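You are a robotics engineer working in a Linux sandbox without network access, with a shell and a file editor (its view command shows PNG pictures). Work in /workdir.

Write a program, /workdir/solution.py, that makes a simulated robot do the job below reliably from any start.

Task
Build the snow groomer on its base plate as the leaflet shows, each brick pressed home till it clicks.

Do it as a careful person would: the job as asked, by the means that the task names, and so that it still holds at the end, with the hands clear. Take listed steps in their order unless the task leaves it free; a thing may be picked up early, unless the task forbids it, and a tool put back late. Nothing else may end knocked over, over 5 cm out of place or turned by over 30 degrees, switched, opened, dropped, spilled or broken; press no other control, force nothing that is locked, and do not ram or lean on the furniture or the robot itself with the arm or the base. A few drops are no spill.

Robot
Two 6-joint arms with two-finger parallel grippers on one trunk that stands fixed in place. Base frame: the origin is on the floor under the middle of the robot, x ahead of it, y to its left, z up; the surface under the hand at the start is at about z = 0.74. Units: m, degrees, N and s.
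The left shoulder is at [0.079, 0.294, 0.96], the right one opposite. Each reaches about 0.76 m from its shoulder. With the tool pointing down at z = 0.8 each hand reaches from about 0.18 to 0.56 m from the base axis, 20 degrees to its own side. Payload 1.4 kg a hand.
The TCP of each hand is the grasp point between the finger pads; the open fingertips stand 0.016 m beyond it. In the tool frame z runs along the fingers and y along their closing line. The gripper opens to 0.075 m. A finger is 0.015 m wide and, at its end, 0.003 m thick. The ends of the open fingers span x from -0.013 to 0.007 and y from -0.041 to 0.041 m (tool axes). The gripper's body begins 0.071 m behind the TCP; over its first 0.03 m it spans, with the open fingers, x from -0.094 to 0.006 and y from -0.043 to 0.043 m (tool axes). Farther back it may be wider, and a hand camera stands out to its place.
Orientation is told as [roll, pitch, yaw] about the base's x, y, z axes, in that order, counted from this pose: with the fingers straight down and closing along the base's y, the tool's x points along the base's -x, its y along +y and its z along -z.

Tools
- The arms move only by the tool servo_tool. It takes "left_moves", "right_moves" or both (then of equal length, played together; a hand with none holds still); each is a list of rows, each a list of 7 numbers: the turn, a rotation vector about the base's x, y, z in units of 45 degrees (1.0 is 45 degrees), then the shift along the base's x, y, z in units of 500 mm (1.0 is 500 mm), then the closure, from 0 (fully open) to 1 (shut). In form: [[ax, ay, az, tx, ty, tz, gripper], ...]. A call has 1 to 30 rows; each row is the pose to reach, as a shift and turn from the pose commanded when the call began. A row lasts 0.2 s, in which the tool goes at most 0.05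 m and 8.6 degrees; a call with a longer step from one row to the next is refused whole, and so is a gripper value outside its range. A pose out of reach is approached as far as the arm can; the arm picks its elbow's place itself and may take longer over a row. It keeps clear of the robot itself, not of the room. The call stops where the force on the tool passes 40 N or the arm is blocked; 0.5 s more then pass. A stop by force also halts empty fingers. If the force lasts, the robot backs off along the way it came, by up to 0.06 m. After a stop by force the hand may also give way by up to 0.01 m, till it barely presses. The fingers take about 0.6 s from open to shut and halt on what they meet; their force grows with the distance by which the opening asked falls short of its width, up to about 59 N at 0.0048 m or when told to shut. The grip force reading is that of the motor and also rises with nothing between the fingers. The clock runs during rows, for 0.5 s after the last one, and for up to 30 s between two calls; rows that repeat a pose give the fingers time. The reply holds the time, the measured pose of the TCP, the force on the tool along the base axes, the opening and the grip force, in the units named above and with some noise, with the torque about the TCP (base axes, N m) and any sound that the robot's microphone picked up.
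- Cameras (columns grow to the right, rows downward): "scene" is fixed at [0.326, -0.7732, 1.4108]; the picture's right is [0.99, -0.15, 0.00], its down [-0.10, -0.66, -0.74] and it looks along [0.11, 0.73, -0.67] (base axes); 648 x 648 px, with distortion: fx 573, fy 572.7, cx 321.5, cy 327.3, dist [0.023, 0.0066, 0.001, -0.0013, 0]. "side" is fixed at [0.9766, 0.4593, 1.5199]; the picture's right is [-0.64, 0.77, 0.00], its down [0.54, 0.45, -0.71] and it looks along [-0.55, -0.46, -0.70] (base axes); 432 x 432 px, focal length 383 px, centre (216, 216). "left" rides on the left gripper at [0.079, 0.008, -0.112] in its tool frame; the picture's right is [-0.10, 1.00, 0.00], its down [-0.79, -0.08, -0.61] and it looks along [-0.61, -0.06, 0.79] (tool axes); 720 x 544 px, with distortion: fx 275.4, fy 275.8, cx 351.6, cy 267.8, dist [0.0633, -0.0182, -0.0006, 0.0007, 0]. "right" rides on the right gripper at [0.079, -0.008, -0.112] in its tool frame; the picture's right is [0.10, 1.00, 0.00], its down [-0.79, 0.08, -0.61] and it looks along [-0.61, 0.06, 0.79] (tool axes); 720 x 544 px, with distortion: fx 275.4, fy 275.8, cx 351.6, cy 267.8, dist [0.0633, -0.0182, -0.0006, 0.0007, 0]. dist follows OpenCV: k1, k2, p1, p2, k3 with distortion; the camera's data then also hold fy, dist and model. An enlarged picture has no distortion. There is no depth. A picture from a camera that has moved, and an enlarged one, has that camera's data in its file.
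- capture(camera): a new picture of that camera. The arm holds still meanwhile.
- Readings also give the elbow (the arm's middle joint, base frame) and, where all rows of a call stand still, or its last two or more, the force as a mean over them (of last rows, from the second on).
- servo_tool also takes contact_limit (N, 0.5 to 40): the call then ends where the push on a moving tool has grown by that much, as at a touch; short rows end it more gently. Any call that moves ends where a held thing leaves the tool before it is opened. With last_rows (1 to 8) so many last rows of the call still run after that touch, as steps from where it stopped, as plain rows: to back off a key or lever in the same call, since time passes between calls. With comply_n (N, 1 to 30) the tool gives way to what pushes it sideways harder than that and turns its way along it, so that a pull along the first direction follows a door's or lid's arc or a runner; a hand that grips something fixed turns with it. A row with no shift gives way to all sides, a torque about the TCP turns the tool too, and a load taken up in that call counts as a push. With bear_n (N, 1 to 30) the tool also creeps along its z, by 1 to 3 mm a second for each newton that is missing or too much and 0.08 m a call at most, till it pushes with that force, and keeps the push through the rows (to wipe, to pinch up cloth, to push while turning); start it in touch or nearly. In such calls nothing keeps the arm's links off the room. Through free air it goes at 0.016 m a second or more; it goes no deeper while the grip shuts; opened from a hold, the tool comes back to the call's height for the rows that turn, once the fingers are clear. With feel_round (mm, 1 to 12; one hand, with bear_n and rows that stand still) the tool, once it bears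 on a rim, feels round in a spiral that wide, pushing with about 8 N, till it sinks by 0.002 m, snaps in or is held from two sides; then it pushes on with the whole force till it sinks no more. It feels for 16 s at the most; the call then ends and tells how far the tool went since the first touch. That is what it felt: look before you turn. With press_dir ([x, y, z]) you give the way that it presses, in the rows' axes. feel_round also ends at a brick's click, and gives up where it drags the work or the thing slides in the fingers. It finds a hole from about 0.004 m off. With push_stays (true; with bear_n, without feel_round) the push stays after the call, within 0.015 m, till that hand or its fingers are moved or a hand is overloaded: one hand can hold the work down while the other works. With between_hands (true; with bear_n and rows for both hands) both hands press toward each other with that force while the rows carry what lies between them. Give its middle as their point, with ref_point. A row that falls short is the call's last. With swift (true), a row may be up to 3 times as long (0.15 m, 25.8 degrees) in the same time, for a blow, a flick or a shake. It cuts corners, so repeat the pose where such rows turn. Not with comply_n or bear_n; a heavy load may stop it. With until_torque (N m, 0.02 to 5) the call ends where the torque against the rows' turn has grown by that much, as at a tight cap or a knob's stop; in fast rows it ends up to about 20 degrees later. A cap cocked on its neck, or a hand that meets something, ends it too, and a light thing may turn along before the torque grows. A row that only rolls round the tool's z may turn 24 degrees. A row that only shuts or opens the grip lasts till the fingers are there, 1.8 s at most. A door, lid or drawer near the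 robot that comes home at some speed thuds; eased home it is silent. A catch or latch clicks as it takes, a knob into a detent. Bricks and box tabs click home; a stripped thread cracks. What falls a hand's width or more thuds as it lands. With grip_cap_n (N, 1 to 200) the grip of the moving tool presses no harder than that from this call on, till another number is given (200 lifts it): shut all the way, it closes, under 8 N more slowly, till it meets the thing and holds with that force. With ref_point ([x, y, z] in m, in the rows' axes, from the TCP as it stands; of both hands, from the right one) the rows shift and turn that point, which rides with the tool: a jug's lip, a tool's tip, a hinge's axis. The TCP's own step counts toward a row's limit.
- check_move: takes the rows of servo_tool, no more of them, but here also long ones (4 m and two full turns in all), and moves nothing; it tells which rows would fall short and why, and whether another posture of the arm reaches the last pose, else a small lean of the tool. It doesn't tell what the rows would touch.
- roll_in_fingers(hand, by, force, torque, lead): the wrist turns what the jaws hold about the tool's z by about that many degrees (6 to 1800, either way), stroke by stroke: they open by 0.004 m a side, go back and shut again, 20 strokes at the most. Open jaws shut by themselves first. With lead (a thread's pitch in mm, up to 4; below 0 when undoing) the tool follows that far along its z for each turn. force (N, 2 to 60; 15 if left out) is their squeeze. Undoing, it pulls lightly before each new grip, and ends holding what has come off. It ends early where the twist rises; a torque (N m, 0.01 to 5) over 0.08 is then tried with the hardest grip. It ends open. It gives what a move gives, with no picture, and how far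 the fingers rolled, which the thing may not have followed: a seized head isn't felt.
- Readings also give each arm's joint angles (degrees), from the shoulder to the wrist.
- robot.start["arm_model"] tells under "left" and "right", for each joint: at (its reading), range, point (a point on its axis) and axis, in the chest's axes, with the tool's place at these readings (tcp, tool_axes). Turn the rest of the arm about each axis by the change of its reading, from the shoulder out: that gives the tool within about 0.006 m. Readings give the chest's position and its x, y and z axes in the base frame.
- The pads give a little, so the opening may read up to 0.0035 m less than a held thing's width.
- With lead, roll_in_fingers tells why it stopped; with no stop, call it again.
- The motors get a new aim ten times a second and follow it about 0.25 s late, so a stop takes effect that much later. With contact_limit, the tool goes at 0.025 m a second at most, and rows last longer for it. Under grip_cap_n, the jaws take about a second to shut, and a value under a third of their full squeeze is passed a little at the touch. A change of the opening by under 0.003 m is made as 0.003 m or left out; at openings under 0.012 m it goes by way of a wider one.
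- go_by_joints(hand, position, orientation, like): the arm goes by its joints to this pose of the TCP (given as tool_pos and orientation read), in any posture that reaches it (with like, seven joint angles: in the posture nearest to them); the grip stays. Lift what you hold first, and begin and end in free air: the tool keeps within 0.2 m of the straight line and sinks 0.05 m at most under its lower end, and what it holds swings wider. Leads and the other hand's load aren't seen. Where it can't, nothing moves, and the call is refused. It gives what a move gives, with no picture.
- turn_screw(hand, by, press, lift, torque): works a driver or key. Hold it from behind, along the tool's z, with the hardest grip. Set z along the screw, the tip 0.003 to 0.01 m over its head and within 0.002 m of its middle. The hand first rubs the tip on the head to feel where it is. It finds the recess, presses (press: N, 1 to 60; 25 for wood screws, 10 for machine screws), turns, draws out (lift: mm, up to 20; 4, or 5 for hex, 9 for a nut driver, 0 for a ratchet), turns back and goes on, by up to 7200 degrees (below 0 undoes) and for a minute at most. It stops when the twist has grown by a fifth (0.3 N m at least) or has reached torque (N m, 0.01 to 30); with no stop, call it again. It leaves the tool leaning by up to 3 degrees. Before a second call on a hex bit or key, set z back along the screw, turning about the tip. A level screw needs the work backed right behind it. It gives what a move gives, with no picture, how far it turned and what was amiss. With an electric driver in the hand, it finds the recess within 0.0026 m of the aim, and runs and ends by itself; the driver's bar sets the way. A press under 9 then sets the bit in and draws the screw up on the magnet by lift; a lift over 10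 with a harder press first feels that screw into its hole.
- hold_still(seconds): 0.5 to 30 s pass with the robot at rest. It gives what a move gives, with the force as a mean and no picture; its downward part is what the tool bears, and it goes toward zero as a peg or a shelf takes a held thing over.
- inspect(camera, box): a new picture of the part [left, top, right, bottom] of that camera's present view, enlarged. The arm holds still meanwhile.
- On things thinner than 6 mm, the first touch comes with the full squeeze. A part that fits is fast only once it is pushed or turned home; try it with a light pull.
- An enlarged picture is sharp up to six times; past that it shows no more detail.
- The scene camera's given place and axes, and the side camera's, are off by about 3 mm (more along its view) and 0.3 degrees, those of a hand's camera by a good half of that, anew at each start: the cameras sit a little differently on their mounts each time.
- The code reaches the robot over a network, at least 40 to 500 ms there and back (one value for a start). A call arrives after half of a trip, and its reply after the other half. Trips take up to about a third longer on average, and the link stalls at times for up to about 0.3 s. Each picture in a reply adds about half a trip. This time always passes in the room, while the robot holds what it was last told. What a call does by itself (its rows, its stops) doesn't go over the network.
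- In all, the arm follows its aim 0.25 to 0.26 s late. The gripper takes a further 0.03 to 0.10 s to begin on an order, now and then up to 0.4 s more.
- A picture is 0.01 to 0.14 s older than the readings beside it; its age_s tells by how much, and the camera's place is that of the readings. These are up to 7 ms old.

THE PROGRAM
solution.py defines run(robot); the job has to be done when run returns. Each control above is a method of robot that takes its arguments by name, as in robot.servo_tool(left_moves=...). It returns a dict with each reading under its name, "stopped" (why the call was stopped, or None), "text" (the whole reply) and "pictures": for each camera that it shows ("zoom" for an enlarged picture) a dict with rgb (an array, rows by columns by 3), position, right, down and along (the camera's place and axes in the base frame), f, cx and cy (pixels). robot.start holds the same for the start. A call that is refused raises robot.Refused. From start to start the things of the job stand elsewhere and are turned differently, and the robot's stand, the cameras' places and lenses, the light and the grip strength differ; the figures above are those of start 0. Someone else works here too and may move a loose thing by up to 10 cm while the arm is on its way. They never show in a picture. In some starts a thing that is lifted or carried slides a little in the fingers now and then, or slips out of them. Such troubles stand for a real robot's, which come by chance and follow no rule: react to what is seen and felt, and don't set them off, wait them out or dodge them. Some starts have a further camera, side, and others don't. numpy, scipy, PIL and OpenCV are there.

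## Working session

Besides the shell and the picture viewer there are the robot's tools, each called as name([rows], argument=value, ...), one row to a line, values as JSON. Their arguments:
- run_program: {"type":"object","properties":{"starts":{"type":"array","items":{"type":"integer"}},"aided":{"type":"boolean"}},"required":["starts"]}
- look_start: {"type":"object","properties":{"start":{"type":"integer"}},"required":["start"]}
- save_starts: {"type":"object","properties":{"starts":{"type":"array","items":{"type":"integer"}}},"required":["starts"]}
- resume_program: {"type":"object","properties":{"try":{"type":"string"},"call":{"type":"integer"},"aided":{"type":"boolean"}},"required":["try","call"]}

Start 0 reads:
time_s: 0.0
left_tool_pos: [0.3375, 0.2048, 0.979]
left_orientation: [-0.4, -0.2, -0.3]
left_contact_force: [0.1, 0.0, -0.6]
left_wrist_torque: [-0.02, 0.02, 0.0]
left_opening: 0.0749
left_grasp_force: 0.1
left_joint angles: [16.3, 13.6, 0.0, 89.6, 76.6, 89.6, 16.1]
left_elbow: [0.1389, 0.277, 1.217]
right_tool_pos: [0.2681, -0.057, 0.955]
right_orientation: [-0.1, -0.3, 0.2]
right_contact_force: [-0.5, -0.7, -0.2]
right_wrist_torque: [0.01, 0.03, 0.03]
right_opening: 0.0749
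right_grasp_force: 0.0
right_joint angles: [44.1, 17.2, 0.0, 90.3, 72.3, 90.2, 43.9]
right_elbow: [0.13, -0.2321, 1.2119]
chest position: [-0.0001, 0.0001, 0.96]
chest axes: [[1.0, -0.0002, 0.0], [0.0002, 1.0, 0.0], [0.0, 0.0, 1.0]]
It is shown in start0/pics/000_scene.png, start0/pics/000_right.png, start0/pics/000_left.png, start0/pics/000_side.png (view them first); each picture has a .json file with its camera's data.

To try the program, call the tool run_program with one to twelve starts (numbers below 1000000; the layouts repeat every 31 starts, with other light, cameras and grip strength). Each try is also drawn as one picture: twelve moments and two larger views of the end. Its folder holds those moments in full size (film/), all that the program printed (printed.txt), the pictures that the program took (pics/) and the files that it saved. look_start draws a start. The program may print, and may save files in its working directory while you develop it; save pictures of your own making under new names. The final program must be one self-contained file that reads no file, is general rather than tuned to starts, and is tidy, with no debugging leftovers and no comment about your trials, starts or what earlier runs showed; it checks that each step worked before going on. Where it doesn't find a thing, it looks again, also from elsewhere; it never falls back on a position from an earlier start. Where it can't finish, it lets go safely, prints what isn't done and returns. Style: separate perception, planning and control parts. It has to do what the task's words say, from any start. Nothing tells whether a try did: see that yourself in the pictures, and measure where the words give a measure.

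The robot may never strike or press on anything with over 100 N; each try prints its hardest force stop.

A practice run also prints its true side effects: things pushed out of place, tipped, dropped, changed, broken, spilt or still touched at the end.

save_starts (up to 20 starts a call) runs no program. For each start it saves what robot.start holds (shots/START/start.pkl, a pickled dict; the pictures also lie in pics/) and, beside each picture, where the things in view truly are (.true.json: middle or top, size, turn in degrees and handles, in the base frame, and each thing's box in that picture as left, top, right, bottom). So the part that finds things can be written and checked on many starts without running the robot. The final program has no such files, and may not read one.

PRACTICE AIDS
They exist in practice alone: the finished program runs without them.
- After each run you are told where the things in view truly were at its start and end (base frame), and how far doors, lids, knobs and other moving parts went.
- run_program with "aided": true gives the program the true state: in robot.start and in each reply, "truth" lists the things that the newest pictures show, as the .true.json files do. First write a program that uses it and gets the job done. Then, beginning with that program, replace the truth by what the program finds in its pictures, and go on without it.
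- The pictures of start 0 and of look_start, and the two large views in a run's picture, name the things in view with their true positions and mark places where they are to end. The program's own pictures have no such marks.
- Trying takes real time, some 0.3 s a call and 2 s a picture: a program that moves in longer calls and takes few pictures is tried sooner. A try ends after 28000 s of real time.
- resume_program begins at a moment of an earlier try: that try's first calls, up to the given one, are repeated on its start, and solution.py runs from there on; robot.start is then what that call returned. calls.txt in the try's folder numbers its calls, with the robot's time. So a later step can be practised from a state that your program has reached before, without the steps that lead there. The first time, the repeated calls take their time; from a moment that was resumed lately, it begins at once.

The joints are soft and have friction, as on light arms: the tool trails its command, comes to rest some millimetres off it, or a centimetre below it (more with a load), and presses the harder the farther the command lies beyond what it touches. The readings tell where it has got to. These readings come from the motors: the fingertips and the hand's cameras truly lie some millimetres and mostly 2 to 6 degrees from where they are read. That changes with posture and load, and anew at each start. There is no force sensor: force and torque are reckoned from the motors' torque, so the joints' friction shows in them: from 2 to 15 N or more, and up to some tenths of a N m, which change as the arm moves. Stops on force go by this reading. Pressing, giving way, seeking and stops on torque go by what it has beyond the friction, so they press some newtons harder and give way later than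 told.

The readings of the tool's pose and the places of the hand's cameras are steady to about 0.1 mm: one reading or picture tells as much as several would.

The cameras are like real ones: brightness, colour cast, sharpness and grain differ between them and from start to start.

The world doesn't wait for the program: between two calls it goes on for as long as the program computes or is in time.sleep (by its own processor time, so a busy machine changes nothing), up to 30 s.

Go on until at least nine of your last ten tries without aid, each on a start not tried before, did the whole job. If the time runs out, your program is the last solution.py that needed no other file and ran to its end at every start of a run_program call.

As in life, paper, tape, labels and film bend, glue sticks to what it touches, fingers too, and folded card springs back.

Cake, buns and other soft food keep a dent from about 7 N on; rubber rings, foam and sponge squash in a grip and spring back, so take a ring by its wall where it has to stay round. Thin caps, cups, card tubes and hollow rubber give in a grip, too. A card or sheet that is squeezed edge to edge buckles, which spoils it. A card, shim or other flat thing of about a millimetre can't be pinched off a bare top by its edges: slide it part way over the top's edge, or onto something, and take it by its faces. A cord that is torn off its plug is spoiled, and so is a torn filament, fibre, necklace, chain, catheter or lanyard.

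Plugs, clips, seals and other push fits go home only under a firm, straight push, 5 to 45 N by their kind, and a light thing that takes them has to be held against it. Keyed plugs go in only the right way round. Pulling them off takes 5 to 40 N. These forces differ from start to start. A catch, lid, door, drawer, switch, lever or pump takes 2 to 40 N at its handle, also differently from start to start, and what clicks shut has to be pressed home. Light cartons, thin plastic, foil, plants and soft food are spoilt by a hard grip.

```bash
cd /workdir; ls -laR . | head -50; for f in start0/pics/*.json; do echo $f; cat $f; echo; done; nproc; python3 -c "import cv2, scipy, numpy; print(cv2.__version__, scipy.__version__, numpy.__version__)"
```

```text
.:
total 16
drwxr-xr-x  4 agent agent 4096 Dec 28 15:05 .
drwxr-xr-x 22 root  root  4096 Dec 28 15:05 ..
drwxr-xr-x  2 agent agent 4096 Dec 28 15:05 pics
drwxr-xr-x  3 agent agent 4096 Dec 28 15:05 start0

./pics:
total 8
drwxr-xr-x 2 agent agent 4096 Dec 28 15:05 .
drwxr-xr-x 4 agent agent 4096 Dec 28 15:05 ..

./start0:
total 12
drwxr-xr-x 3 agent agent 4096 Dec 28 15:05 .
drwxr-xr-x 4 agent agent 4096 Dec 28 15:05 ..
drwxr-xr-x 2 agent agent 4096 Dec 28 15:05 pics

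./start0/pics:
total 1972
drwxr-xr-x 2 agent agent   4096 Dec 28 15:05 .
drwxr-xr-x 3 agent agent   4096 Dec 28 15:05 ..
-rw-r--r-- 1 agent agent    277 Jan  1  1970 000_left.json
-rw-r--r-- 1 agent agent 625413 Jan  1  1970 000_left.png
-rw-r--r-- 1 agent agent    278 Jan  1  1970 000_right.json
-rw-r--r-- 1 agent agent 504901 Jan  1  1970 000_right.png
-rw-r--r-- 1 agent agent    273 Jan  1  1970 000_scene.json
-rw-r--r-- 1 agent agent 530510 Jan  1  1970 000_scene.png
-rw-r--r-- 1 agent agent    197 Jan  1  1970 000_side.json
-rw-r--r-- 1 agent agent 326206 Jan  1  1970 000_side.png
start0/pics/000_left.json
{"position": [0.2586, 0.2134, 1.0916], "right": [0.102, 0.9947, -0.0074], "down": [0.7852, -0.076, 0.6147], "along": [0.6108, -0.0685, -0.7888], "f": 275.4, "cx": 351.6, "cy": 267.8, "fy": 275.8, "dist": [0.0633, -0.0182, -0.0006, 0.0007, 0], "model": "radial", "age_s": 0.032}
start0/pics/000_right.json
{"position": [0.1887, -0.0642, 1.0666], "right": [-0.1006, 0.995, -0.0021], "down": [0.7841, 0.0806, 0.6154], "along": [0.6125, 0.0603, -0.7881], "f": 275.4, "cx": 351.6, "cy": 267.8, "fy": 275.8, "dist": [0.0633, -0.0182, -0.0006, 0.0007, 0], "model": "radial", "age_s": 0.029}
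start0/pics/000_scene.json
{"position": [0.326, -0.7732, 1.4108], "right": [0.9881, -0.1536, 0.0], "down": [-0.1028, -0.6617, -0.7427], "along": [0.114, 0.7339, -0.6696], "f": 573.0, "cx": 321.5, "cy": 327.3, "fy": 572.7, "dist": [0.023, 0.0066, 0.001, -0.0013, 0], "model": "radial", "age_s": 0.062}
start0/pics/000_side.json
{"position": [0.9766, 0.4593, 1.5199], "right": [-0.6437, 0.7653, 0.0], "down": [0.536, 0.4508, -0.7138], "along": [-0.5463, -0.4595, -0.7003], "f": 382.9, "cx": 216.0, "cy": 216.0, "age_s": 0.095}
2
4.12.0 1.16.1 2.3.5
```

View /workdir/start0/pics/000_scene.png

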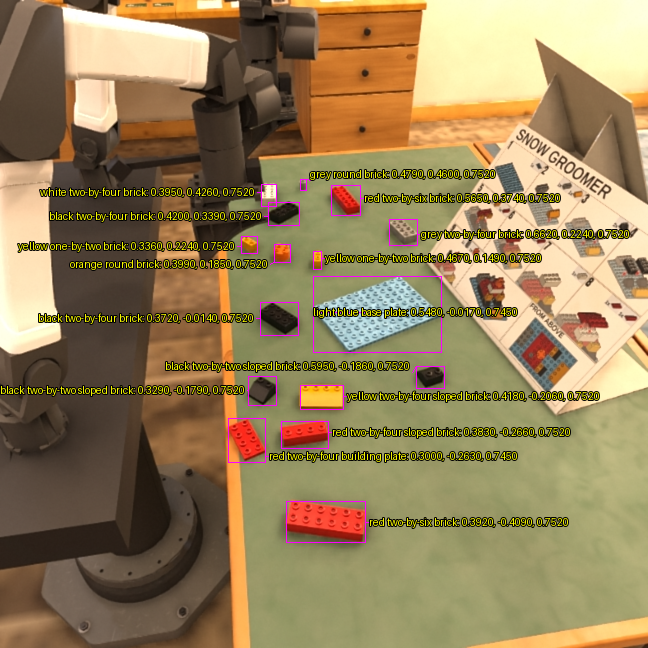

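View /workdir/start0/pics/000_right.png

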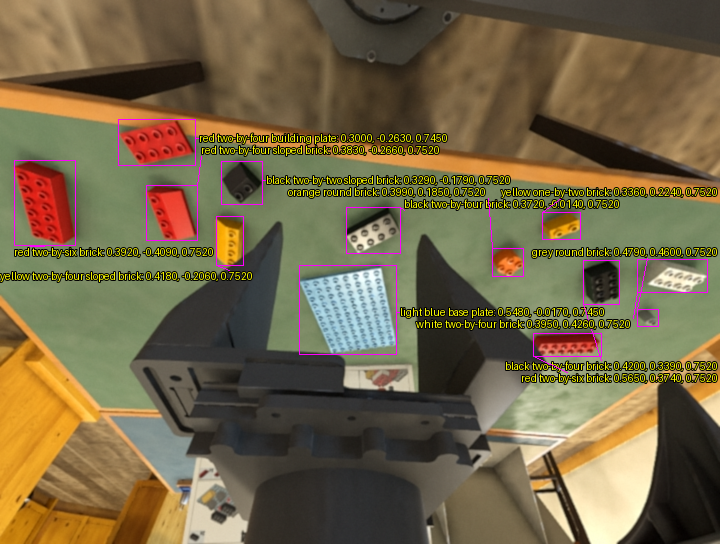

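View /workdir/start0/pics/000_left.png

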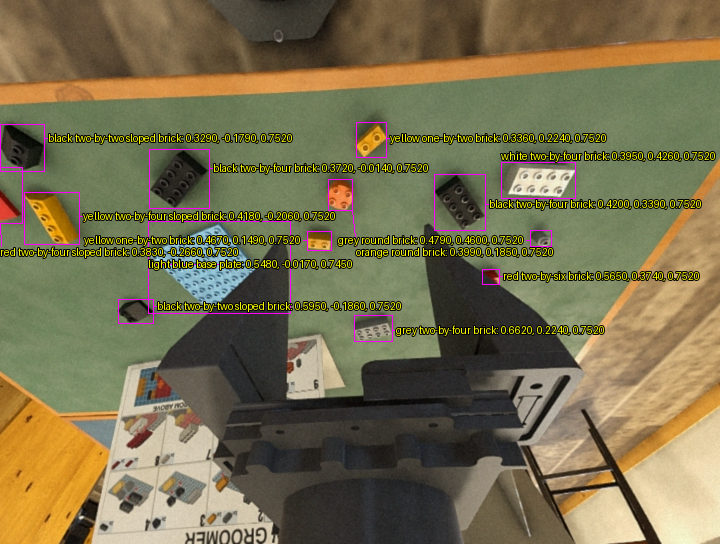

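View /workdir/start0/pics/000_side.png

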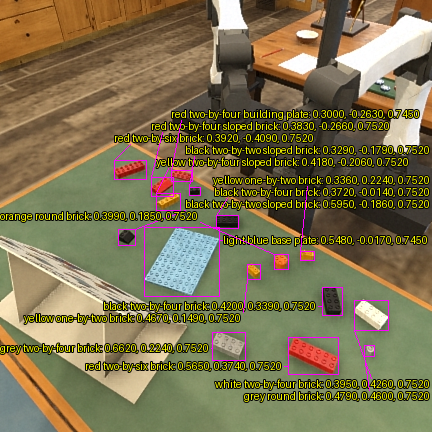

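save_starts(starts=[0,1,2,3,4,5,6,7,8,9,10,11,12,13,14,15,16,17,18,19])

```text
shots/0: start.pkl, pics/000_scene.true.json, pics/000_right.true.json, pics/000_left.true.json, pics/000_side.true.json
shots/1: start.pkl, pics/000_scene.true.json, pics/000_right.true.json, pics/000_left.true.json, pics/000_side.true.json
shots/2: start.pkl, pics/000_scene.true.json, pics/000_right.true.json, pics/000_left.true.json, pics/000_side.true.json
shots/3: start.pkl, pics/000_scene.true.json, pics/000_right.true.json, pics/000_left.true.json, pics/000_side.true.json
shots/4: start.pkl, pics/000_scene.true.json, pics/000_right.true.json, pics/000_left.true.json, pics/000_side.true.json
shots/5: start.pkl, pics/000_scene.true.json, pics/000_right.true.json, pics/000_left.true.json, pics/000_side.true.json
shots/6: start.pkl, pics/000_scene.true.json, pics/000_right.true.json, pics/000_left.true.json, pics/000_side.true.json
shots/7: start.pkl, pics/000_scene.true.json, pics/000_right.true.json, pics/000_left.true.json, pics/000_side.true.json
shots/8: start.pkl, pics/000_scene.true.json, pics/000_right.true.json, pics/000_left.true.json, pics/000_side.true.json
shots/9: start.pkl, pics/000_scene.true.json, pics/000_right.true.json, pics/000_left.true.json, pics/000_side.true.json
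shots/10: start.pkl, pics/000_scene.true.json, pics/000_right.true.json, pics/000_left.true.json, pics/000_side.true.json
shots/11: start.pkl, pics/000_scene.true.json, pics/000_right.true.json, pics/000_left.true.json, pics/000_side.true.json
shots/12: start.pkl, pics/000_scene.true.json, pics/000_right.true.json, pics/000_left.true.json, pics/000_side.true.json
shots/13: start.pkl, pics/000_scene.true.json, pics/000_right.true.json, pics/000_left.true.json, pics/000_side.true.json
shots/14: start.pkl, pics/000_scene.true.json, pics/000_right.true.json, pics/000_left.true.json, pics/000_side.true.json
shots/15: start.pkl, pics/000_scene.true.json, pics/000_right.true.json, pics/000_left.true.json, pics/000_side.true.json
shots/16: start.pkl, pics/000_scene.true.json, pics/000_right.true.json, pics/000_left.true.json, pics/000_side.true.json
shots/17: start.pkl, pics/000_scene.true.json, pics/000_right.true.json, pics/000_left.true.json, pics/000_side.true.json
shots/18: start.pkl, pics/000_scene.true.json, pics/000_right.true.json, pics/000_left.true.json, pics/000_side.true.json
shots/19: start.pkl, pics/000_scene.true.json, pics/000_right.true.json, pics/000_left.true.json, pics/000_side.true.json
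```

```bash
cd /workdir; ls -R . | head -60
```

```text
.:
pics
shots
start0

./pics:

./shots:
0
1
10
11
12
13
14
15
16
17
18
19
2
3
4
5
6
7
8
9

./shots/0:
pics
start.pkl

./shots/0/pics:
000_left.json
000_left.png
000_left.true.json
000_right.json
000_right.png
000_right.true.json
000_scene.json
000_scene.png
000_scene.true.json
000_side.json
000_side.png
000_side.true.json

./shots/1:
pics
start.pkl

./shots/1/pics:
000_left.json
000_left.png
000_left.true.json
000_right.json
000_right.png
000_right.true.json
000_scene.json
000_scene.png
```

save_starts(starts=[20,21,22,23,24,25,26,27,28,29,30])

```text
shots/20: start.pkl, pics/000_scene.true.json, pics/000_right.true.json, pics/000_left.true.json, pics/000_side.true.json
shots/21: start.pkl, pics/000_scene.true.json, pics/000_right.true.json, pics/000_left.true.json, pics/000_side.true.json
shots/22: start.pkl, pics/000_scene.true.json, pics/000_right.true.json, pics/000_left.true.json, pics/000_side.true.json
shots/23: start.pkl, pics/000_scene.true.json, pics/000_right.true.json, pics/000_left.true.json, pics/000_side.true.json
shots/24: start.pkl, pics/000_scene.true.json, pics/000_right.true.json, pics/000_left.true.json, pics/000_side.true.json
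shots/25: start.pkl, pics/000_scene.true.json, pics/000_right.true.json, pics/000_left.true.json, pics/000_side.true.json
shots/26: start.pkl, pics/000_scene.true.json, pics/000_right.true.json, pics/000_left.true.json, pics/000_side.true.json
shots/27: start.pkl, pics/000_scene.true.json, pics/000_right.true.json, pics/000_left.true.json, pics/000_side.true.json
shots/28: start.pkl, pics/000_scene.true.json, pics/000_right.true.json, pics/000_left.true.json, pics/000_side.true.json
shots/29: start.pkl, pics/000_scene.true.json, pics/000_right.true.json, pics/000_left.true.json, pics/000_side.true.json
shots/30: start.pkl, pics/000_scene.true.json, pics/000_right.true.json, pics/000_left.true.json, pics/000_side.true.json
```

```bash
cd /workdir; cat shots/0/pics/000_scene.true.json; echo; python3 -c "
import pickle
d=pickle.load(open('shots/0/start.pkl','rb'))
for k,v in d.items():
    if k!='pictures': print(k, v)
print({k:list(v.keys()) for k,v in d['pictures'].items()})
"
```

```text
{"time_s": 0.0, "things": [{"name": "light blue base plate", "centre": [0.548, -0.017, 0.745], "size": [0.192, 0.128, 0.011], "yaw": -160.0, "tilt": 0, "foot_top_z": [0.74, 0.751], "box": [313, 276, 441, 352]}, {"name": "yellow two-by-four sloped brick", "centre": [0.418, -0.206, 0.752], "size": [0.032, 0.064, 0.023], "yaw": -99.0, "tilt": 0, "foot_top_z": [0.74, 0.763], "box": [300, 385, 343, 409]}, {"name": "grey two-by-four brick", "centre": [0.662, 0.224, 0.752], "size": [0.064, 0.032, 0.023], "yaw": -75.0, "tilt": 0, "foot_top_z": [0.74, 0.763], "box": [389, 219, 417, 245]}, {"name": "black two-by-two sloped brick", "centre": [0.595, -0.186, 0.752], "size": [0.032, 0.032, 0.023], "yaw": 104.0, "tilt": 0, "foot_top_z": [0.74, 0.763], "box": [416, 366, 444, 388]}, {"name": "black two-by-two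 sloped brick", "centre": [0.329, -0.179, 0.752], "size": [0.032, 0.032, 0.023], "yaw": -136.0, "tilt": 0, "foot_top_z": [0.74, 0.763], "box": [248, 376, 276, 405]}, {"name": "black two-by-four brick", "centre": [0.372, -0.014, 0.752], "size": [0.064, 0.032, 0.023], "yaw": 128.0, "tilt": 0, "foot_top_z": [0.74, 0.763], "box": [260, 302, 298, 335]}, {"name": "black two-by-four brick", "centre": [0.42, 0.339, 0.752], "size": [0.064, 0.032, 0.023], "yaw": -141.0, "tilt": 0, "foot_top_z": [0.74, 0.763], "box": [268, 202, 299, 225]}, {"name": "red two-by-six brick", "centre": [0.565, 0.374, 0.752], "size": [0.096, 0.032, 0.023], "yaw": 102.0, "tilt": 0, "foot_top_z": [0.74, 0.763], "box": [331, 185, 360, 215]}, {"name": "yellow one-by-two brick", "centre": [0.467, 0.149, 0.752], "size": [0.032, 0.016, 0.023], "yaw": 80.0, "tilt": 0, "foot_top_z": [0.74, 0.763], "box": [313, 251, 321, 269]}, {"name": "yellow one-by-two brick", "centre": [0.336, 0.224, 0.752], "size": [0.032, 0.016, 0.023], "yaw": 127.0, "tilt": 0, "foot_top_z": [0.74, 0.763], "box": [241, 236, 257, 253]}, {"name": "red two-by-six brick", "centre": [0.392, -0.409, 0.752], "size": [0.096, 0.032, 0.023], "yaw": -18.0, "tilt": 0, "foot_top_z": [0.74, 0.763], "box": [286, 501, 365, 542]}, {"name": "white two-by-four brick", "centre": [0.395, 0.426, 0.752], "size": [0.064, 0.032, 0.023], "yaw": -97.0, "tilt": 0, "foot_top_z": [0.74, 0.763], "box": [261, 184, 276, 206]}, {"name": "red two-by-four sloped brick", "centre": [0.383, -0.266, 0.752], "size": [0.032, 0.064, 0.023], "yaw": 92.0, "tilt": 0, "foot_top_z": [0.74, 0.763], "box": [281, 421, 328, 448]}, {"name": "red two-by-four building plate", "centre": [0.3, -0.263, 0.745], "size": [0.064, 0.032, 0.011], "yaw": 109.0, "tilt": 0, "foot_top_z": [0.74, 0.751], "box":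 [228, 418, 265, 462]}, {"name": "orange round brick", "centre": [0.399, 0.185, 0.752], "size": [0.032, 0.032, 0.023], "yaw": 67.0, "tilt": 0, "foot_top_z": [0.74, 0.763], "box": [274, 244, 290, 262]}, {"name": "grey round brick", "centre": [0.479, 0.46, 0.752], "size": [0.016, 0.016, 0.023], "yaw": -79.0, "tilt": 0, "foot_top_z": [0.74, 0.763], "box": [300, 179, 306, 190]}]}
stopped None
text time_s: 0.0
left_tool_pos: [0.3375, 0.2048, 0.979]
left_orientation: [-0.4, -0.2, -0.3]
left_contact_force: [0.1, 0.0, -0.6]
left_wrist_torque: [-0.02, 0.02, 0.0]
left_opening: 0.0749
left_grasp_force: 0.1
left_joint angles: [16.3, 13.6, 0.0, 89.6, 76.6, 89.6, 16.1]
left_elbow: [0.1389, 0.277, 1.217]
right_tool_pos: [0.2681, -0.057, 0.955]
right_orientation: [-0.1, -0.3, 0.2]
right_contact_force: [-0.5, -0.7, -0.2]
right_wrist_torque: [0.01, 0.03, 0.03]
right_opening: 0.0749
right_grasp_force: 0.0
right_joint angles: [44.1, 17.2, 0.0, 90.3, 72.3, 90.2, 43.9]
right_elbow: [0.13, -0.2321, 1.2119]
chest position: [-0.0001, 0.0001, 0.96]
chest axes: [[1.0, -0.0002, 0.0], [0.0002, 1.0, 0.0], [0.0, 0.0, 1.0]]
time_s 0.0
left_tool_pos [0.3375, 0.2048, 0.979]
left_orientation [-0.4, -0.2, -0.3]
left_contact_force [0.1, 0.0, -0.6]
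left_wrist_torque [-0.02, 0.02, 0.0]
left_opening 0.0749
left_grasp_force 0.1
left_joint angles [16.3, 13.6, 0.0, 89.6, 76.6, 89.6, 16.1]
left_elbow [0.1389, 0.277, 1.217]
right_tool_pos [0.2681, -0.057, 0.955]
right_orientation [-0.1, -0.3, 0.2]
right_contact_force [-0.5, -0.7, -0.2]
right_wrist_torque [0.01, 0.03, 0.03]
right_opening 0.0749
right_grasp_force 0.0
right_joint angles [44.1, 17.2, 0.0, 90.3, 72.3, 90.2, 43.9]
right_elbow [0.13, -0.2321, 1.2119]
chest position [-0.0001, 0.0001, 0.96]
chest axes [[1.0, -0.0002, 0.0], [0.0002, 1.0, 0.0], [0.0, 0.0, 1.0]]
arm_model {'left': {'at': [16.33, 13.57, 0.0, 89.56, 76.6, 89.65, 16.07], 'range': [[-148.0, 173.0], [-88.0, 118.0], [0.0, 0.0], [2.0, 175.0], [-88.0, 88.0], [2.0, 178.0], [-118.0, 118.0]], 'point': [[0.06, 0.3, -0.0409], [0.0792, 0.2944, 0.0], [0.0792, 0.2944, 0.0], [0.1386, 0.2769, 0.2566], [0.3807, 0.206, 0.2594], [0.4189, 0.1948, 0.1856], [0.3811, 0.2057, 0.1501]], 'axis': [[0.0, 0.0, -1.0], [0.2812, 0.9597, 0.0], [0.0, 0.0, 0.0], [0.2812, 0.9597, 0.0], [0.2812, 0.9597, 0.0], [0.9596, -0.2812, 0.0046], [-0.0027, 0.0072, 1.0]], 'slides': [False, False, False, False, False, False, False], 'tcp': [0.3375, 0.2049, 0.019], 'tool_axes': [[-1.0, 0.0045, -0.0027], [0.0045, 1.0, -0.0072], [0.0027, -0.0072, -1.0]]}, 'right': {'at': [44.09, 17.17, 0.0, 90.34, 72.34, 90.23, 43.91], 'range': [[-148.0, 173.0], [-88.0, 118.0], [0.0, 0.0], [2.0, 175.0], [-88.0, 88.0], [2.0, 178.0], [-118.0, 118.0]], 'point': [[0.06, -0.3, -0.0409], [0.0743, -0.2861, 0.0], [0.0743, -0.2861, 0.0], [0.1303, -0.2319, 0.2522], [0.3111, -0.0567, 0.2358], [0.3397, -0.0291, 0.1619], [0.3114, -0.0567, 0.1265]], 'axis': [[0.0, 0.0, 1.0], [-0.6957, 0.7183, 0.0], [0.0, 0.0, 0.0], [-0.6957, 0.7183, 0.0], [-0.6957, 0.7183, 0.0], [-0.7183, -0.6957, -0.0027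], [0.0047, -0.001, -1.0]], 'slides': [False, False, False, False, False, False, False], 'tcp': [0.2681, -0.0569, -0.0047], 'tool_axes': [[-1.0, -0.003, -0.0047], [-0.003, 1.0, -0.001], [0.0047, -0.001, -1.0]]}}
{'scene': ['position', 'right', 'down', 'along', 'f', 'cx', 'cy', 'fy', 'dist', 'model', 'age_s', 'rgb'], 'right': ['position', 'right', 'down', 'along', 'f', 'cx', 'cy', 'fy', 'dist', 'model', 'age_s', 'rgb'], 'left': ['position', 'right', 'down', 'along', 'f', 'cx', 'cy', 'fy', 'dist', 'model', 'age_s', 'rgb'], 'side': ['position', 'right', 'down', 'along', 'f', 'cx', 'cy', 'age_s', 'rgb']}
```

```bash
cd /workdir; mkdir -p dev view; cat > dev/sheet.py <<'E'
import pickle,cv2,numpy as np,json,collections
for g,rng in enumerate([range(0,9),range(9,18),range(18,27),range(27,31)]):
    ims=[]
    for s in rng:
        d=pickle.load(open(f'shots/{s}/start.pkl','rb'))
        im=d['pictures']['scene']['rgb'][:,:,::-1].copy()
        cv2.putText(im,str(s),(10,30),0,1,(0,255,255),2)
        ims.append(im)
    while len(ims)%3: ims.append(ims[0]*0)
    cv2.imwrite(f'view/sheet{g}.png',np.vstack([np.hstack(ims[i:i+3]) for i in range(0,len(ims),3)]))
for s in range(31):
    T={}
    d=pickle.load(open(f'shots/{s}/start.pkl','rb'))
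    for c in d['pictures']:
        for t in json.load(open(f'shots/{s}/pics/000_{c}.true.json'))['things']:
            T[(t['name'],tuple(t['centre']))]=t
    print(s,list(d['pictures']),d['pictures']['scene']['position'],d['chest position'],len(T))
    for t in T.values():
        if 'base' in t['name']: print('   ',t['name'],t['centre'],t['size'],t['yaw'],t['foot_top_z'])
    print('   ',sorted(collections.Counter(t['name'].replace(' brick','').replace('two','2').replace('four','4').replace('six','6').replace('one','1').replace('-by-','x') for t in T.values()).items()))
E
python3 dev/sheet.py
```

```text
0 ['scene', 'right', 'left', 'side'] [ 0.326  -0.7732  1.4108] [-0.0001, 0.0001, 0.96] 16
    light blue base plate [0.548, -0.017, 0.745] [0.192, 0.128, 0.011] -160.0 [0.74, 0.751]
    [('black 2x2 sloped', 2), ('black 2x4', 2), ('grey 2x4', 1), ('grey round', 1), ('light blue base plate', 1), ('orange round', 1), ('red 2x4 building plate', 1), ('red 2x4 sloped', 1), ('red 2x6', 2), ('white 2x4', 1), ('yellow 1x2', 2), ('yellow 2x4 sloped', 1)]
1 ['scene', 'right', 'left', 'side'] [1.2844 0.0199 1.5941] [0.0001, 0.0, 0.9598] 16
    light blue base plate [0.447, -0.015, 0.745] [0.192, 0.128, 0.011] 5.0 [0.74, 0.751]
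    [('black 2x2 sloped', 2), ('black 2x4', 2), ('grey 2x4', 1), ('grey round', 1), ('light blue base plate', 1), ('orange round', 1), ('red 2x4 building plate', 1), ('red 2x4 sloped', 1), ('red 2x6', 2), ('white 2x4', 1), ('yellow 1x2', 2), ('yellow 2x4 sloped', 1)]
2 ['scene', 'right', 'left', 'side'] [-0.0435 -1.4613  1.9937] [0.0001, -0.0, 0.9601] 16
    light blue base plate [0.58, -0.097, 0.745] [0.192, 0.128, 0.011] 24.0 [0.74, 0.751]
    [('black 2x2 sloped', 2), ('black 2x4', 2), ('grey 2x4', 1), ('grey round', 1), ('light blue base plate', 1), ('orange round', 1), ('red 2x4 building plate', 1), ('red 2x4 sloped', 1), ('red 2x6', 2), ('white 2x4', 1), ('yellow 1x2', 2), ('yellow 2x4 sloped', 1)]
3 ['scene', 'right', 'left', 'side'] [ 1.0902 -0.262   1.6046] [-0.0, 0.0, 0.9599] 16
    light blue base plate [0.432, -0.115, 0.745] [0.192, 0.128, 0.011] 111.0 [0.74, 0.751]
    [('black 2x2 sloped', 2), ('black 2x4', 2), ('grey 2x4', 1), ('grey round', 1), ('light blue base plate', 1), ('orange round', 1), ('red 2x4 building plate', 1), ('red 2x4 sloped', 1), ('red 2x6', 2), ('white 2x4', 1), ('yellow 1x2', 2), ('yellow 2x4 sloped', 1)]
4 ['scene', 'right', 'left', 'side'] [-0.4007  0.5972  1.7466] [0.0, -0.0001, 0.9601] 16
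    light blue base plate [0.527, -0.096, 0.745] [0.192, 0.128, 0.011] 92.0 [0.74, 0.751]
    [('black 2x2 sloped', 2), ('black 2x4', 2), ('grey 2x4', 1), ('grey round', 1), ('light blue base plate', 1), ('orange round', 1), ('red 2x4 building plate', 1), ('red 2x4 sloped', 1), ('red 2x6', 2), ('white 2x4', 1), ('yellow 1x2', 2), ('yellow 2x4 sloped', 1)]
5 ['scene', 'right', 'left', 'side'] [ 1.0284 -0.2651  1.706 ] [0.0002, -0.0001, 0.9599] 16
    light blue base plate [0.489, -0.115, 0.745] [0.192, 0.128, 0.011] 94.0 [0.74, 0.751]
    [('black 2x2 sloped', 2), ('black 2x4', 2), ('grey 2x4', 1), ('grey round', 1), ('light blue base plate', 1), ('orange round', 1), ('red 2x4 building plate', 1), ('red 2x4 sloped', 1), ('red 2x6', 2), ('white 2x4', 1), ('yellow 1x2', 2), ('yellow 2x4 sloped', 1)]
6 ['scene', 'right', 'left', 'side'] [ 0.209  -0.7382  1.6457] [-0.0, 0.0, 0.9601] 16
    light blue base plate [0.499, -0.118, 0.745] [0.192, 0.128, 0.011] -6.0 [0.74, 0.751]
    [('black 2x2 sloped', 2), ('black 2x4', 2), ('grey 2x4', 1), ('grey round', 1), ('light blue base plate', 1), ('orange round', 1), ('red 2x4 building plate', 1), ('red 2x4 sloped', 1), ('red 2x6', 2), ('white 2x4', 1), ('yellow 1x2', 2), ('yellow 2x4 sloped', 1)]
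7 ['scene', 'right', 'left', 'side'] [ 0.4142 -0.6248  1.716 ] [0.0001, 0.0001, 0.9601] 16
    light blue base plate [0.62, -0.016, 0.745] [0.192, 0.128, 0.011] 21.0 [0.74, 0.751]
    [('black 2x2 sloped', 2), ('black 2x4', 2), ('grey 2x4', 1), ('grey round', 1), ('light blue base plate', 1), ('orange round', 1), ('red 2x4 building plate', 1), ('red 2x4 sloped', 1), ('red 2x6', 2), ('white 2x4', 1), ('yellow 1x2', 2), ('yellow 2x4 sloped', 1)]
8 ['scene', 'right', 'left', 'side'] [-0.1247 -1.0367  1.6189] [-0.0, 0.0001, 0.9601] 16
    light blue base plate [0.596, -0.054, 0.745] [0.192, 0.128, 0.011] -100.0 [0.74, 0.751]
    [('black 2x2 sloped', 2), ('black 2x4', 2), ('grey 2x4', 1), ('grey round', 1), ('light blue base plate', 1), ('orange round', 1), ('red 2x4 building plate', 1), ('red 2x4 sloped', 1), ('red 2x6', 2), ('white 2x4', 1), ('yellow 1x2', 2), ('yellow 2x4 sloped', 1)]
9 ['scene', 'right', 'left', 'side'] [0.7558 0.6196 1.4376] [-0.0, -0.0001, 0.9599] 16
    light blue base plate [0.571, -0.113, 0.745] [0.192, 0.128, 0.011] 98.0 [0.74, 0.751]
    [('black 2x2 sloped', 2), ('black 2x4', 2), ('grey 2x4', 1), ('grey round', 1), ('light blue base plate', 1), ('orange round', 1), ('red 2x4 building plate', 1), ('red 2x4 sloped', 1), ('red 2x6', 2), ('white 2x4', 1), ('yellow 1x2', 2), ('yellow 2x4 sloped', 1)]
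10 ['scene', 'right', 'left', 'side'] [ 0.6763 -0.7604  1.4763] [-0.0001, -0.0, 0.9601] 16
    light blue base plate [0.504, 0.102, 0.745] [0.192, 0.128, 0.011] 5.0 [0.74, 0.751]
    [('black 2x2 sloped', 2), ('black 2x4', 2), ('grey 2x4', 1), ('grey round', 1), ('light blue base plate', 1), ('orange round', 1), ('red 2x4 building plate', 1), ('red 2x4 sloped', 1), ('red 2x6', 2), ('white 2x4', 1), ('yellow 1x2', 2), ('yellow 2x4 sloped', 1)]
11 ['scene', 'right', 'left', 'side'] [0.3297 0.9311 1.9563] [0.0001, 0.0, 0.9601] 16
    light blue base plate [0.466, 0.049, 0.745] [0.192, 0.128, 0.011] -137.0 [0.74, 0.751]
    [('black 2x2 sloped', 2), ('black 2x4', 2), ('grey 2x4', 1), ('grey round', 1), ('light blue base plate', 1), ('orange round', 1), ('red 2x4 building plate', 1), ('red 2x4 sloped', 1), ('red 2x6', 2), ('white 2x4', 1), ('yellow 1x2', 2), ('yellow 2x4 sloped', 1)]
12 ['scene', 'right', 'left', 'side'] [0.0717 0.5724 1.9122] [-0.0001, 0.0001, 0.9601] 16
    light blue base plate [0.552, -0.203, 0.745] [0.192, 0.128, 0.011] 29.0 [0.74, 0.751]
    [('black 2x2 sloped', 2), ('black 2x4', 2), ('grey 2x4', 1), ('grey round', 1), ('light blue base plate', 1), ('orange round', 1), ('red 2x4 building plate', 1), ('red 2x4 sloped', 1), ('red 2x6', 2), ('white 2x4', 1), ('yellow 1x2', 2), ('yellow 2x4 sloped', 1)]
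13 ['scene', 'right', 'left', 'side'] [ 0.3847 -0.8127  1.4376] [-0.0, 0.0, 0.9599] 16
    light blue base plate [0.535, -0.019, 0.745] [0.192, 0.128, 0.011] -87.0 [0.74, 0.751]
    [('black 2x2 sloped', 2), ('black 2x4', 2), ('grey 2x4', 1), ('grey round', 1), ('light blue base plate', 1), ('orange round', 1), ('red 2x4 building plate', 1), ('red 2x4 sloped', 1), ('red 2x6', 2), ('white 2x4', 1), ('yellow 1x2', 2), ('yellow 2x4 sloped', 1)]
14 ['scene', 'right', 'left', 'side'] [0.4767 0.6456 1.6159] [0.0, 0.0, 0.96] 16
    light blue base plate [0.487, -0.054, 0.745] [0.192, 0.128, 0.011] 96.0 [0.74, 0.751]
    [('black 2x2 sloped', 2), ('black 2x4', 2), ('grey 2x4', 1), ('grey round', 1), ('light blue base plate', 1), ('orange round', 1), ('red 2x4 building plate', 1), ('red 2x4 sloped', 1), ('red 2x6', 2), ('white 2x4', 1), ('yellow 1x2', 2), ('yellow 2x4 sloped', 1)]
15 ['scene', 'right', 'left', 'side'] [ 0.0075 -1.1452  1.586 ] [0.0001, -0.0, 0.9599] 16
    light blue base plate [0.549, -0.213, 0.745] [0.192, 0.128, 0.011] -179.0 [0.74, 0.751]
    [('black 2x2 sloped', 2), ('black 2x4', 2), ('grey 2x4', 1), ('grey round', 1), ('light blue base plate', 1), ('orange round', 1), ('red 2x4 building plate', 1), ('red 2x4 sloped', 1), ('red 2x6', 2), ('white 2x4', 1), ('yellow 1x2', 2), ('yellow 2x4 sloped', 1)]
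16 ['scene', 'right', 'left', 'side'] [0.3709 0.5495 1.6323] [0.0, -0.0002, 0.9601] 16
    light blue base plate [0.571, -0.23, 0.745] [0.192, 0.128, 0.011] -9.0 [0.74, 0.751]
    [('black 2x2 sloped', 2), ('black 2x4', 2), ('grey 2x4', 1), ('grey round', 1), ('light blue base plate', 1), ('orange round', 1), ('red 2x4 building plate', 1), ('red 2x4 sloped', 1), ('red 2x6', 2), ('white 2x4', 1), ('yellow 1x2', 2), ('yellow 2x4 sloped', 1)]
17 ['scene', 'right', 'left', 'side'] [-0.0657  0.8027  1.9574] [0.0, -0.0, 0.9599] 16
    light blue base plate [0.564, -0.027, 0.745] [0.192, 0.128, 0.011] 179.0 [0.74, 0.751]
    [('black 2x2 sloped', 2), ('black 2x4', 2), ('grey 2x4', 1), ('grey round', 1), ('light blue base plate', 1), ('orange round', 1), ('red 2x4 building plate', 1), ('red 2x4 sloped', 1), ('red 2x6', 2), ('white 2x4', 1), ('yellow 1x2', 2), ('yellow 2x4 sloped', 1)]
18 ['scene', 'right', 'left', 'side'] [1.0026 0.483  1.5969] [-0.0, -0.0001, 0.9601] 16
    light blue base plate [0.493, -0.019, 0.745] [0.192, 0.128, 0.011] 177.0 [0.74, 0.751]
    [('black 2x2 sloped', 2), ('black 2x4', 2), ('grey 2x4', 1), ('grey round', 1), ('light blue base plate', 1), ('orange round', 1), ('red 2x4 building plate', 1), ('red 2x4 sloped', 1), ('red 2x6', 2), ('white 2x4', 1), ('yellow 1x2', 2), ('yellow 2x4 sloped', 1)]
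19 ['scene', 'right', 'left', 'side'] [0.8823 0.3847 1.7132] [-0.0001, 0.0001, 0.96] 16
    light blue base plate [0.631, -0.189, 0.745] [0.192, 0.128, 0.011] -1.0 [0.74, 0.751]
    [('black 2x2 sloped', 2), ('black 2x4', 2), ('grey 2x4', 1), ('grey round', 1), ('light blue base plate', 1), ('orange round', 1), ('red 2x4 building plate', 1), ('red 2x4 sloped', 1), ('red 2x6', 2), ('white 2x4', 1), ('yellow 1x2', 2), ('yellow 2x4 sloped', 1)]
20 ['scene', 'right', 'left', 'side'] [0.9448 0.3733 1.5784] [-0.0001, -0.0001, 0.96] 16
    light blue base plate [0.477, -0.017, 0.745] [0.192, 0.128, 0.011] 90.0 [0.74, 0.751]
    [('black 2x2 sloped', 2), ('black 2x4', 2), ('grey 2x4', 1), ('grey round', 1), ('light blue base plate', 1), ('orange round', 1), ('red 2x4 building plate', 1), ('red 2x4 sloped', 1), ('red 2x6', 2), ('white 2x4', 1), ('yellow 1x2', 2), ('yellow 2x4 sloped', 1)]
21 ['scene', 'right', 'left', 'side'] [ 0.0023 -0.7029  1.4067] [-0.0, -0.0, 0.96] 16
    light blue base plate [0.566, -0.013, 0.745] [0.192, 0.128, 0.011] 163.0 [0.74, 0.751]
    [('black 2x2 sloped', 2), ('black 2x4', 2), ('grey 2x4', 1), ('grey round', 1), ('light blue base plate', 1), ('orange round', 1), ('red 2x4 building plate', 1), ('red 2x4 sloped', 1), ('red 2x6', 2), ('white 2x4', 1), ('yellow 1x2', 2), ('yellow 2x4 sloped', 1)]
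22 ['scene', 'right', 'left', 'side'] [ 1.1483 -0.1213  1.53  ] [-0.0001, -0.0, 0.9599] 16
    light blue base plate [0.477, -0.065, 0.745] [0.192, 0.128, 0.011] -91.0 [0.74, 0.751]
    [('black 2x2 sloped', 2), ('black 2x4', 2), ('grey 2x4', 1), ('grey round', 1), ('light blue base plate', 1), ('orange round', 1), ('red 2x4 building plate', 1), ('red 2x4 sloped', 1), ('red 2x6', 2), ('white 2x4', 1), ('yellow 1x2', 2), ('yellow 2x4 sloped', 1)]
23 ['scene', 'right', 'left', 'side'] [ 0.2749 -0.6597  1.6638] [0.0, 0.0001, 0.96] 16
    light blue base plate [0.624, -0.035, 0.745] [0.192, 0.128, 0.011] -12.0 [0.74, 0.751]
    [('black 2x2 sloped', 2), ('black 2x4', 2), ('grey 2x4', 1), ('grey round', 1), ('light blue base plate', 1), ('orange round', 1), ('red 2x4 building plate', 1), ('red 2x4 sloped', 1), ('red 2x6', 2), ('white 2x4', 1), ('yellow 1x2', 2), ('yellow 2x4 sloped', 1)]
24 ['scene', 'right', 'left', 'side'] [0.4171 0.555  1.6419] [-0.0001, -0.0, 0.9601] 16
    light blue base plate [0.594, -0.045, 0.745] [0.192, 0.128, 0.011] -24.0 [0.74, 0.751]
    [('black 2x2 sloped', 2), ('black 2x4', 2), ('grey 2x4', 1), ('grey round', 1), ('light blue base plate', 1), ('orange round', 1), ('red 2x4 building plate', 1), ('red 2x4 sloped', 1), ('red 2x6', 2), ('white 2x4', 1), ('yellow 1x2', 2), ('yellow 2x4 sloped', 1)]
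25 ['scene', 'right', 'left', 'side'] [0.9702 0.2245 1.6666] [-0.0, 0.0001, 0.9599] 16
    light blue base plate [0.536, -0.107, 0.745] [0.192, 0.128, 0.011] 162.0 [0.74, 0.751]
    [('black 2x2 sloped', 2), ('black 2x4', 2), ('grey 2x4', 1), ('grey round', 1), ('light blue base plate', 1), ('orange round', 1), ('red 2x4 building plate', 1), ('red 2x4 sloped', 1), ('red 2x6', 2), ('white 2x4', 1), ('yellow 1x2', 2), ('yellow 2x4 sloped', 1)]
26 ['scene', 'right', 'left', 'side'] [0.7987 0.5751 1.5661] [-0.0001, 0.0, 0.9599] 16
    light blue base plate [0.444, -0.087, 0.745] [0.192, 0.128, 0.011] -5.0 [0.74, 0.751]
    [('black 2x2 sloped', 2), ('black 2x4', 2), ('grey 2x4', 1), ('grey round', 1), ('light blue base plate', 1), ('orange round', 1), ('red 2x4 building plate', 1), ('red 2x4 sloped', 1), ('red 2x6', 2), ('white 2x4', 1), ('yellow 1x2', 2), ('yellow 2x4 sloped', 1)]
27 ['scene', 'right', 'left', 'side'] [ 0.5906 -0.7563  1.6143] [-0.0001, 0.0001, 0.9599] 16
    light blue base plate [0.623, -0.004, 0.745] [0.192, 0.128, 0.011] 94.0 [0.74, 0.751]
    [('black 2x2 sloped', 2), ('black 2x4', 2), ('grey 2x4', 1), ('grey round', 1), ('light blue base plate', 1), ('orange round', 1), ('red 2x4 building plate', 1), ('red 2x4 sloped', 1), ('red 2x6', 2), ('white 2x4', 1), ('yellow 1x2', 2), ('yellow 2x4 sloped', 1)]
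28 ['scene', 'right', 'left', 'side'] [0.2624 0.7122 1.6135] [-0.0001, -0.0001, 0.9597] 16
    light blue base plate [0.6, -0.056, 0.745] [0.192, 0.128, 0.011] -92.0 [0.74, 0.751]
    [('black 2x2 sloped', 2), ('black 2x4', 2), ('grey 2x4', 1), ('grey round', 1), ('light blue base plate', 1), ('orange round', 1), ('red 2x4 building plate', 1), ('red 2x4 sloped', 1), ('red 2x6', 2), ('white 2x4', 1), ('yellow 1x2', 2), ('yellow 2x4 sloped', 1)]
29 ['scene', 'right', 'left', 'side'] [ 0.2783 -0.7809  1.5833] [-0.0002, 0.0, 0.9601] 16
    light blue base plate [0.625, -0.04, 0.745] [0.192, 0.128, 0.011] -151.0 [0.74, 0.751]
    [('black 2x2 sloped', 2), ('black 2x4', 2), ('grey 2x4', 1), ('grey round', 1), ('light blue base plate', 1), ('orange round', 1), ('red 2x4 building plate', 1), ('red 2x4 sloped', 1), ('red 2x6', 2), ('white 2x4', 1), ('yellow 1x2', 2), ('yellow 2x4 sloped', 1)]
30 ['scene', 'right', 'left', 'side'] [0.3605 0.5603 1.6813] [0.0001, 0.0, 0.9602] 16
    light blue base plate [0.573, -0.227, 0.745] [0.192, 0.128, 0.011] 32.0 [0.74, 0.751]
    [('black 2x2 sloped', 2), ('black 2x4', 2), ('grey 2x4', 1), ('grey round', 1), ('light blue base plate', 1), ('orange round', 1), ('red 2x4 building plate', 1), ('red 2x4 sloped', 1), ('red 2x6', 2), ('white 2x4', 1), ('yellow 1x2', 2), ('yellow 2x4 sloped', 1)]
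```

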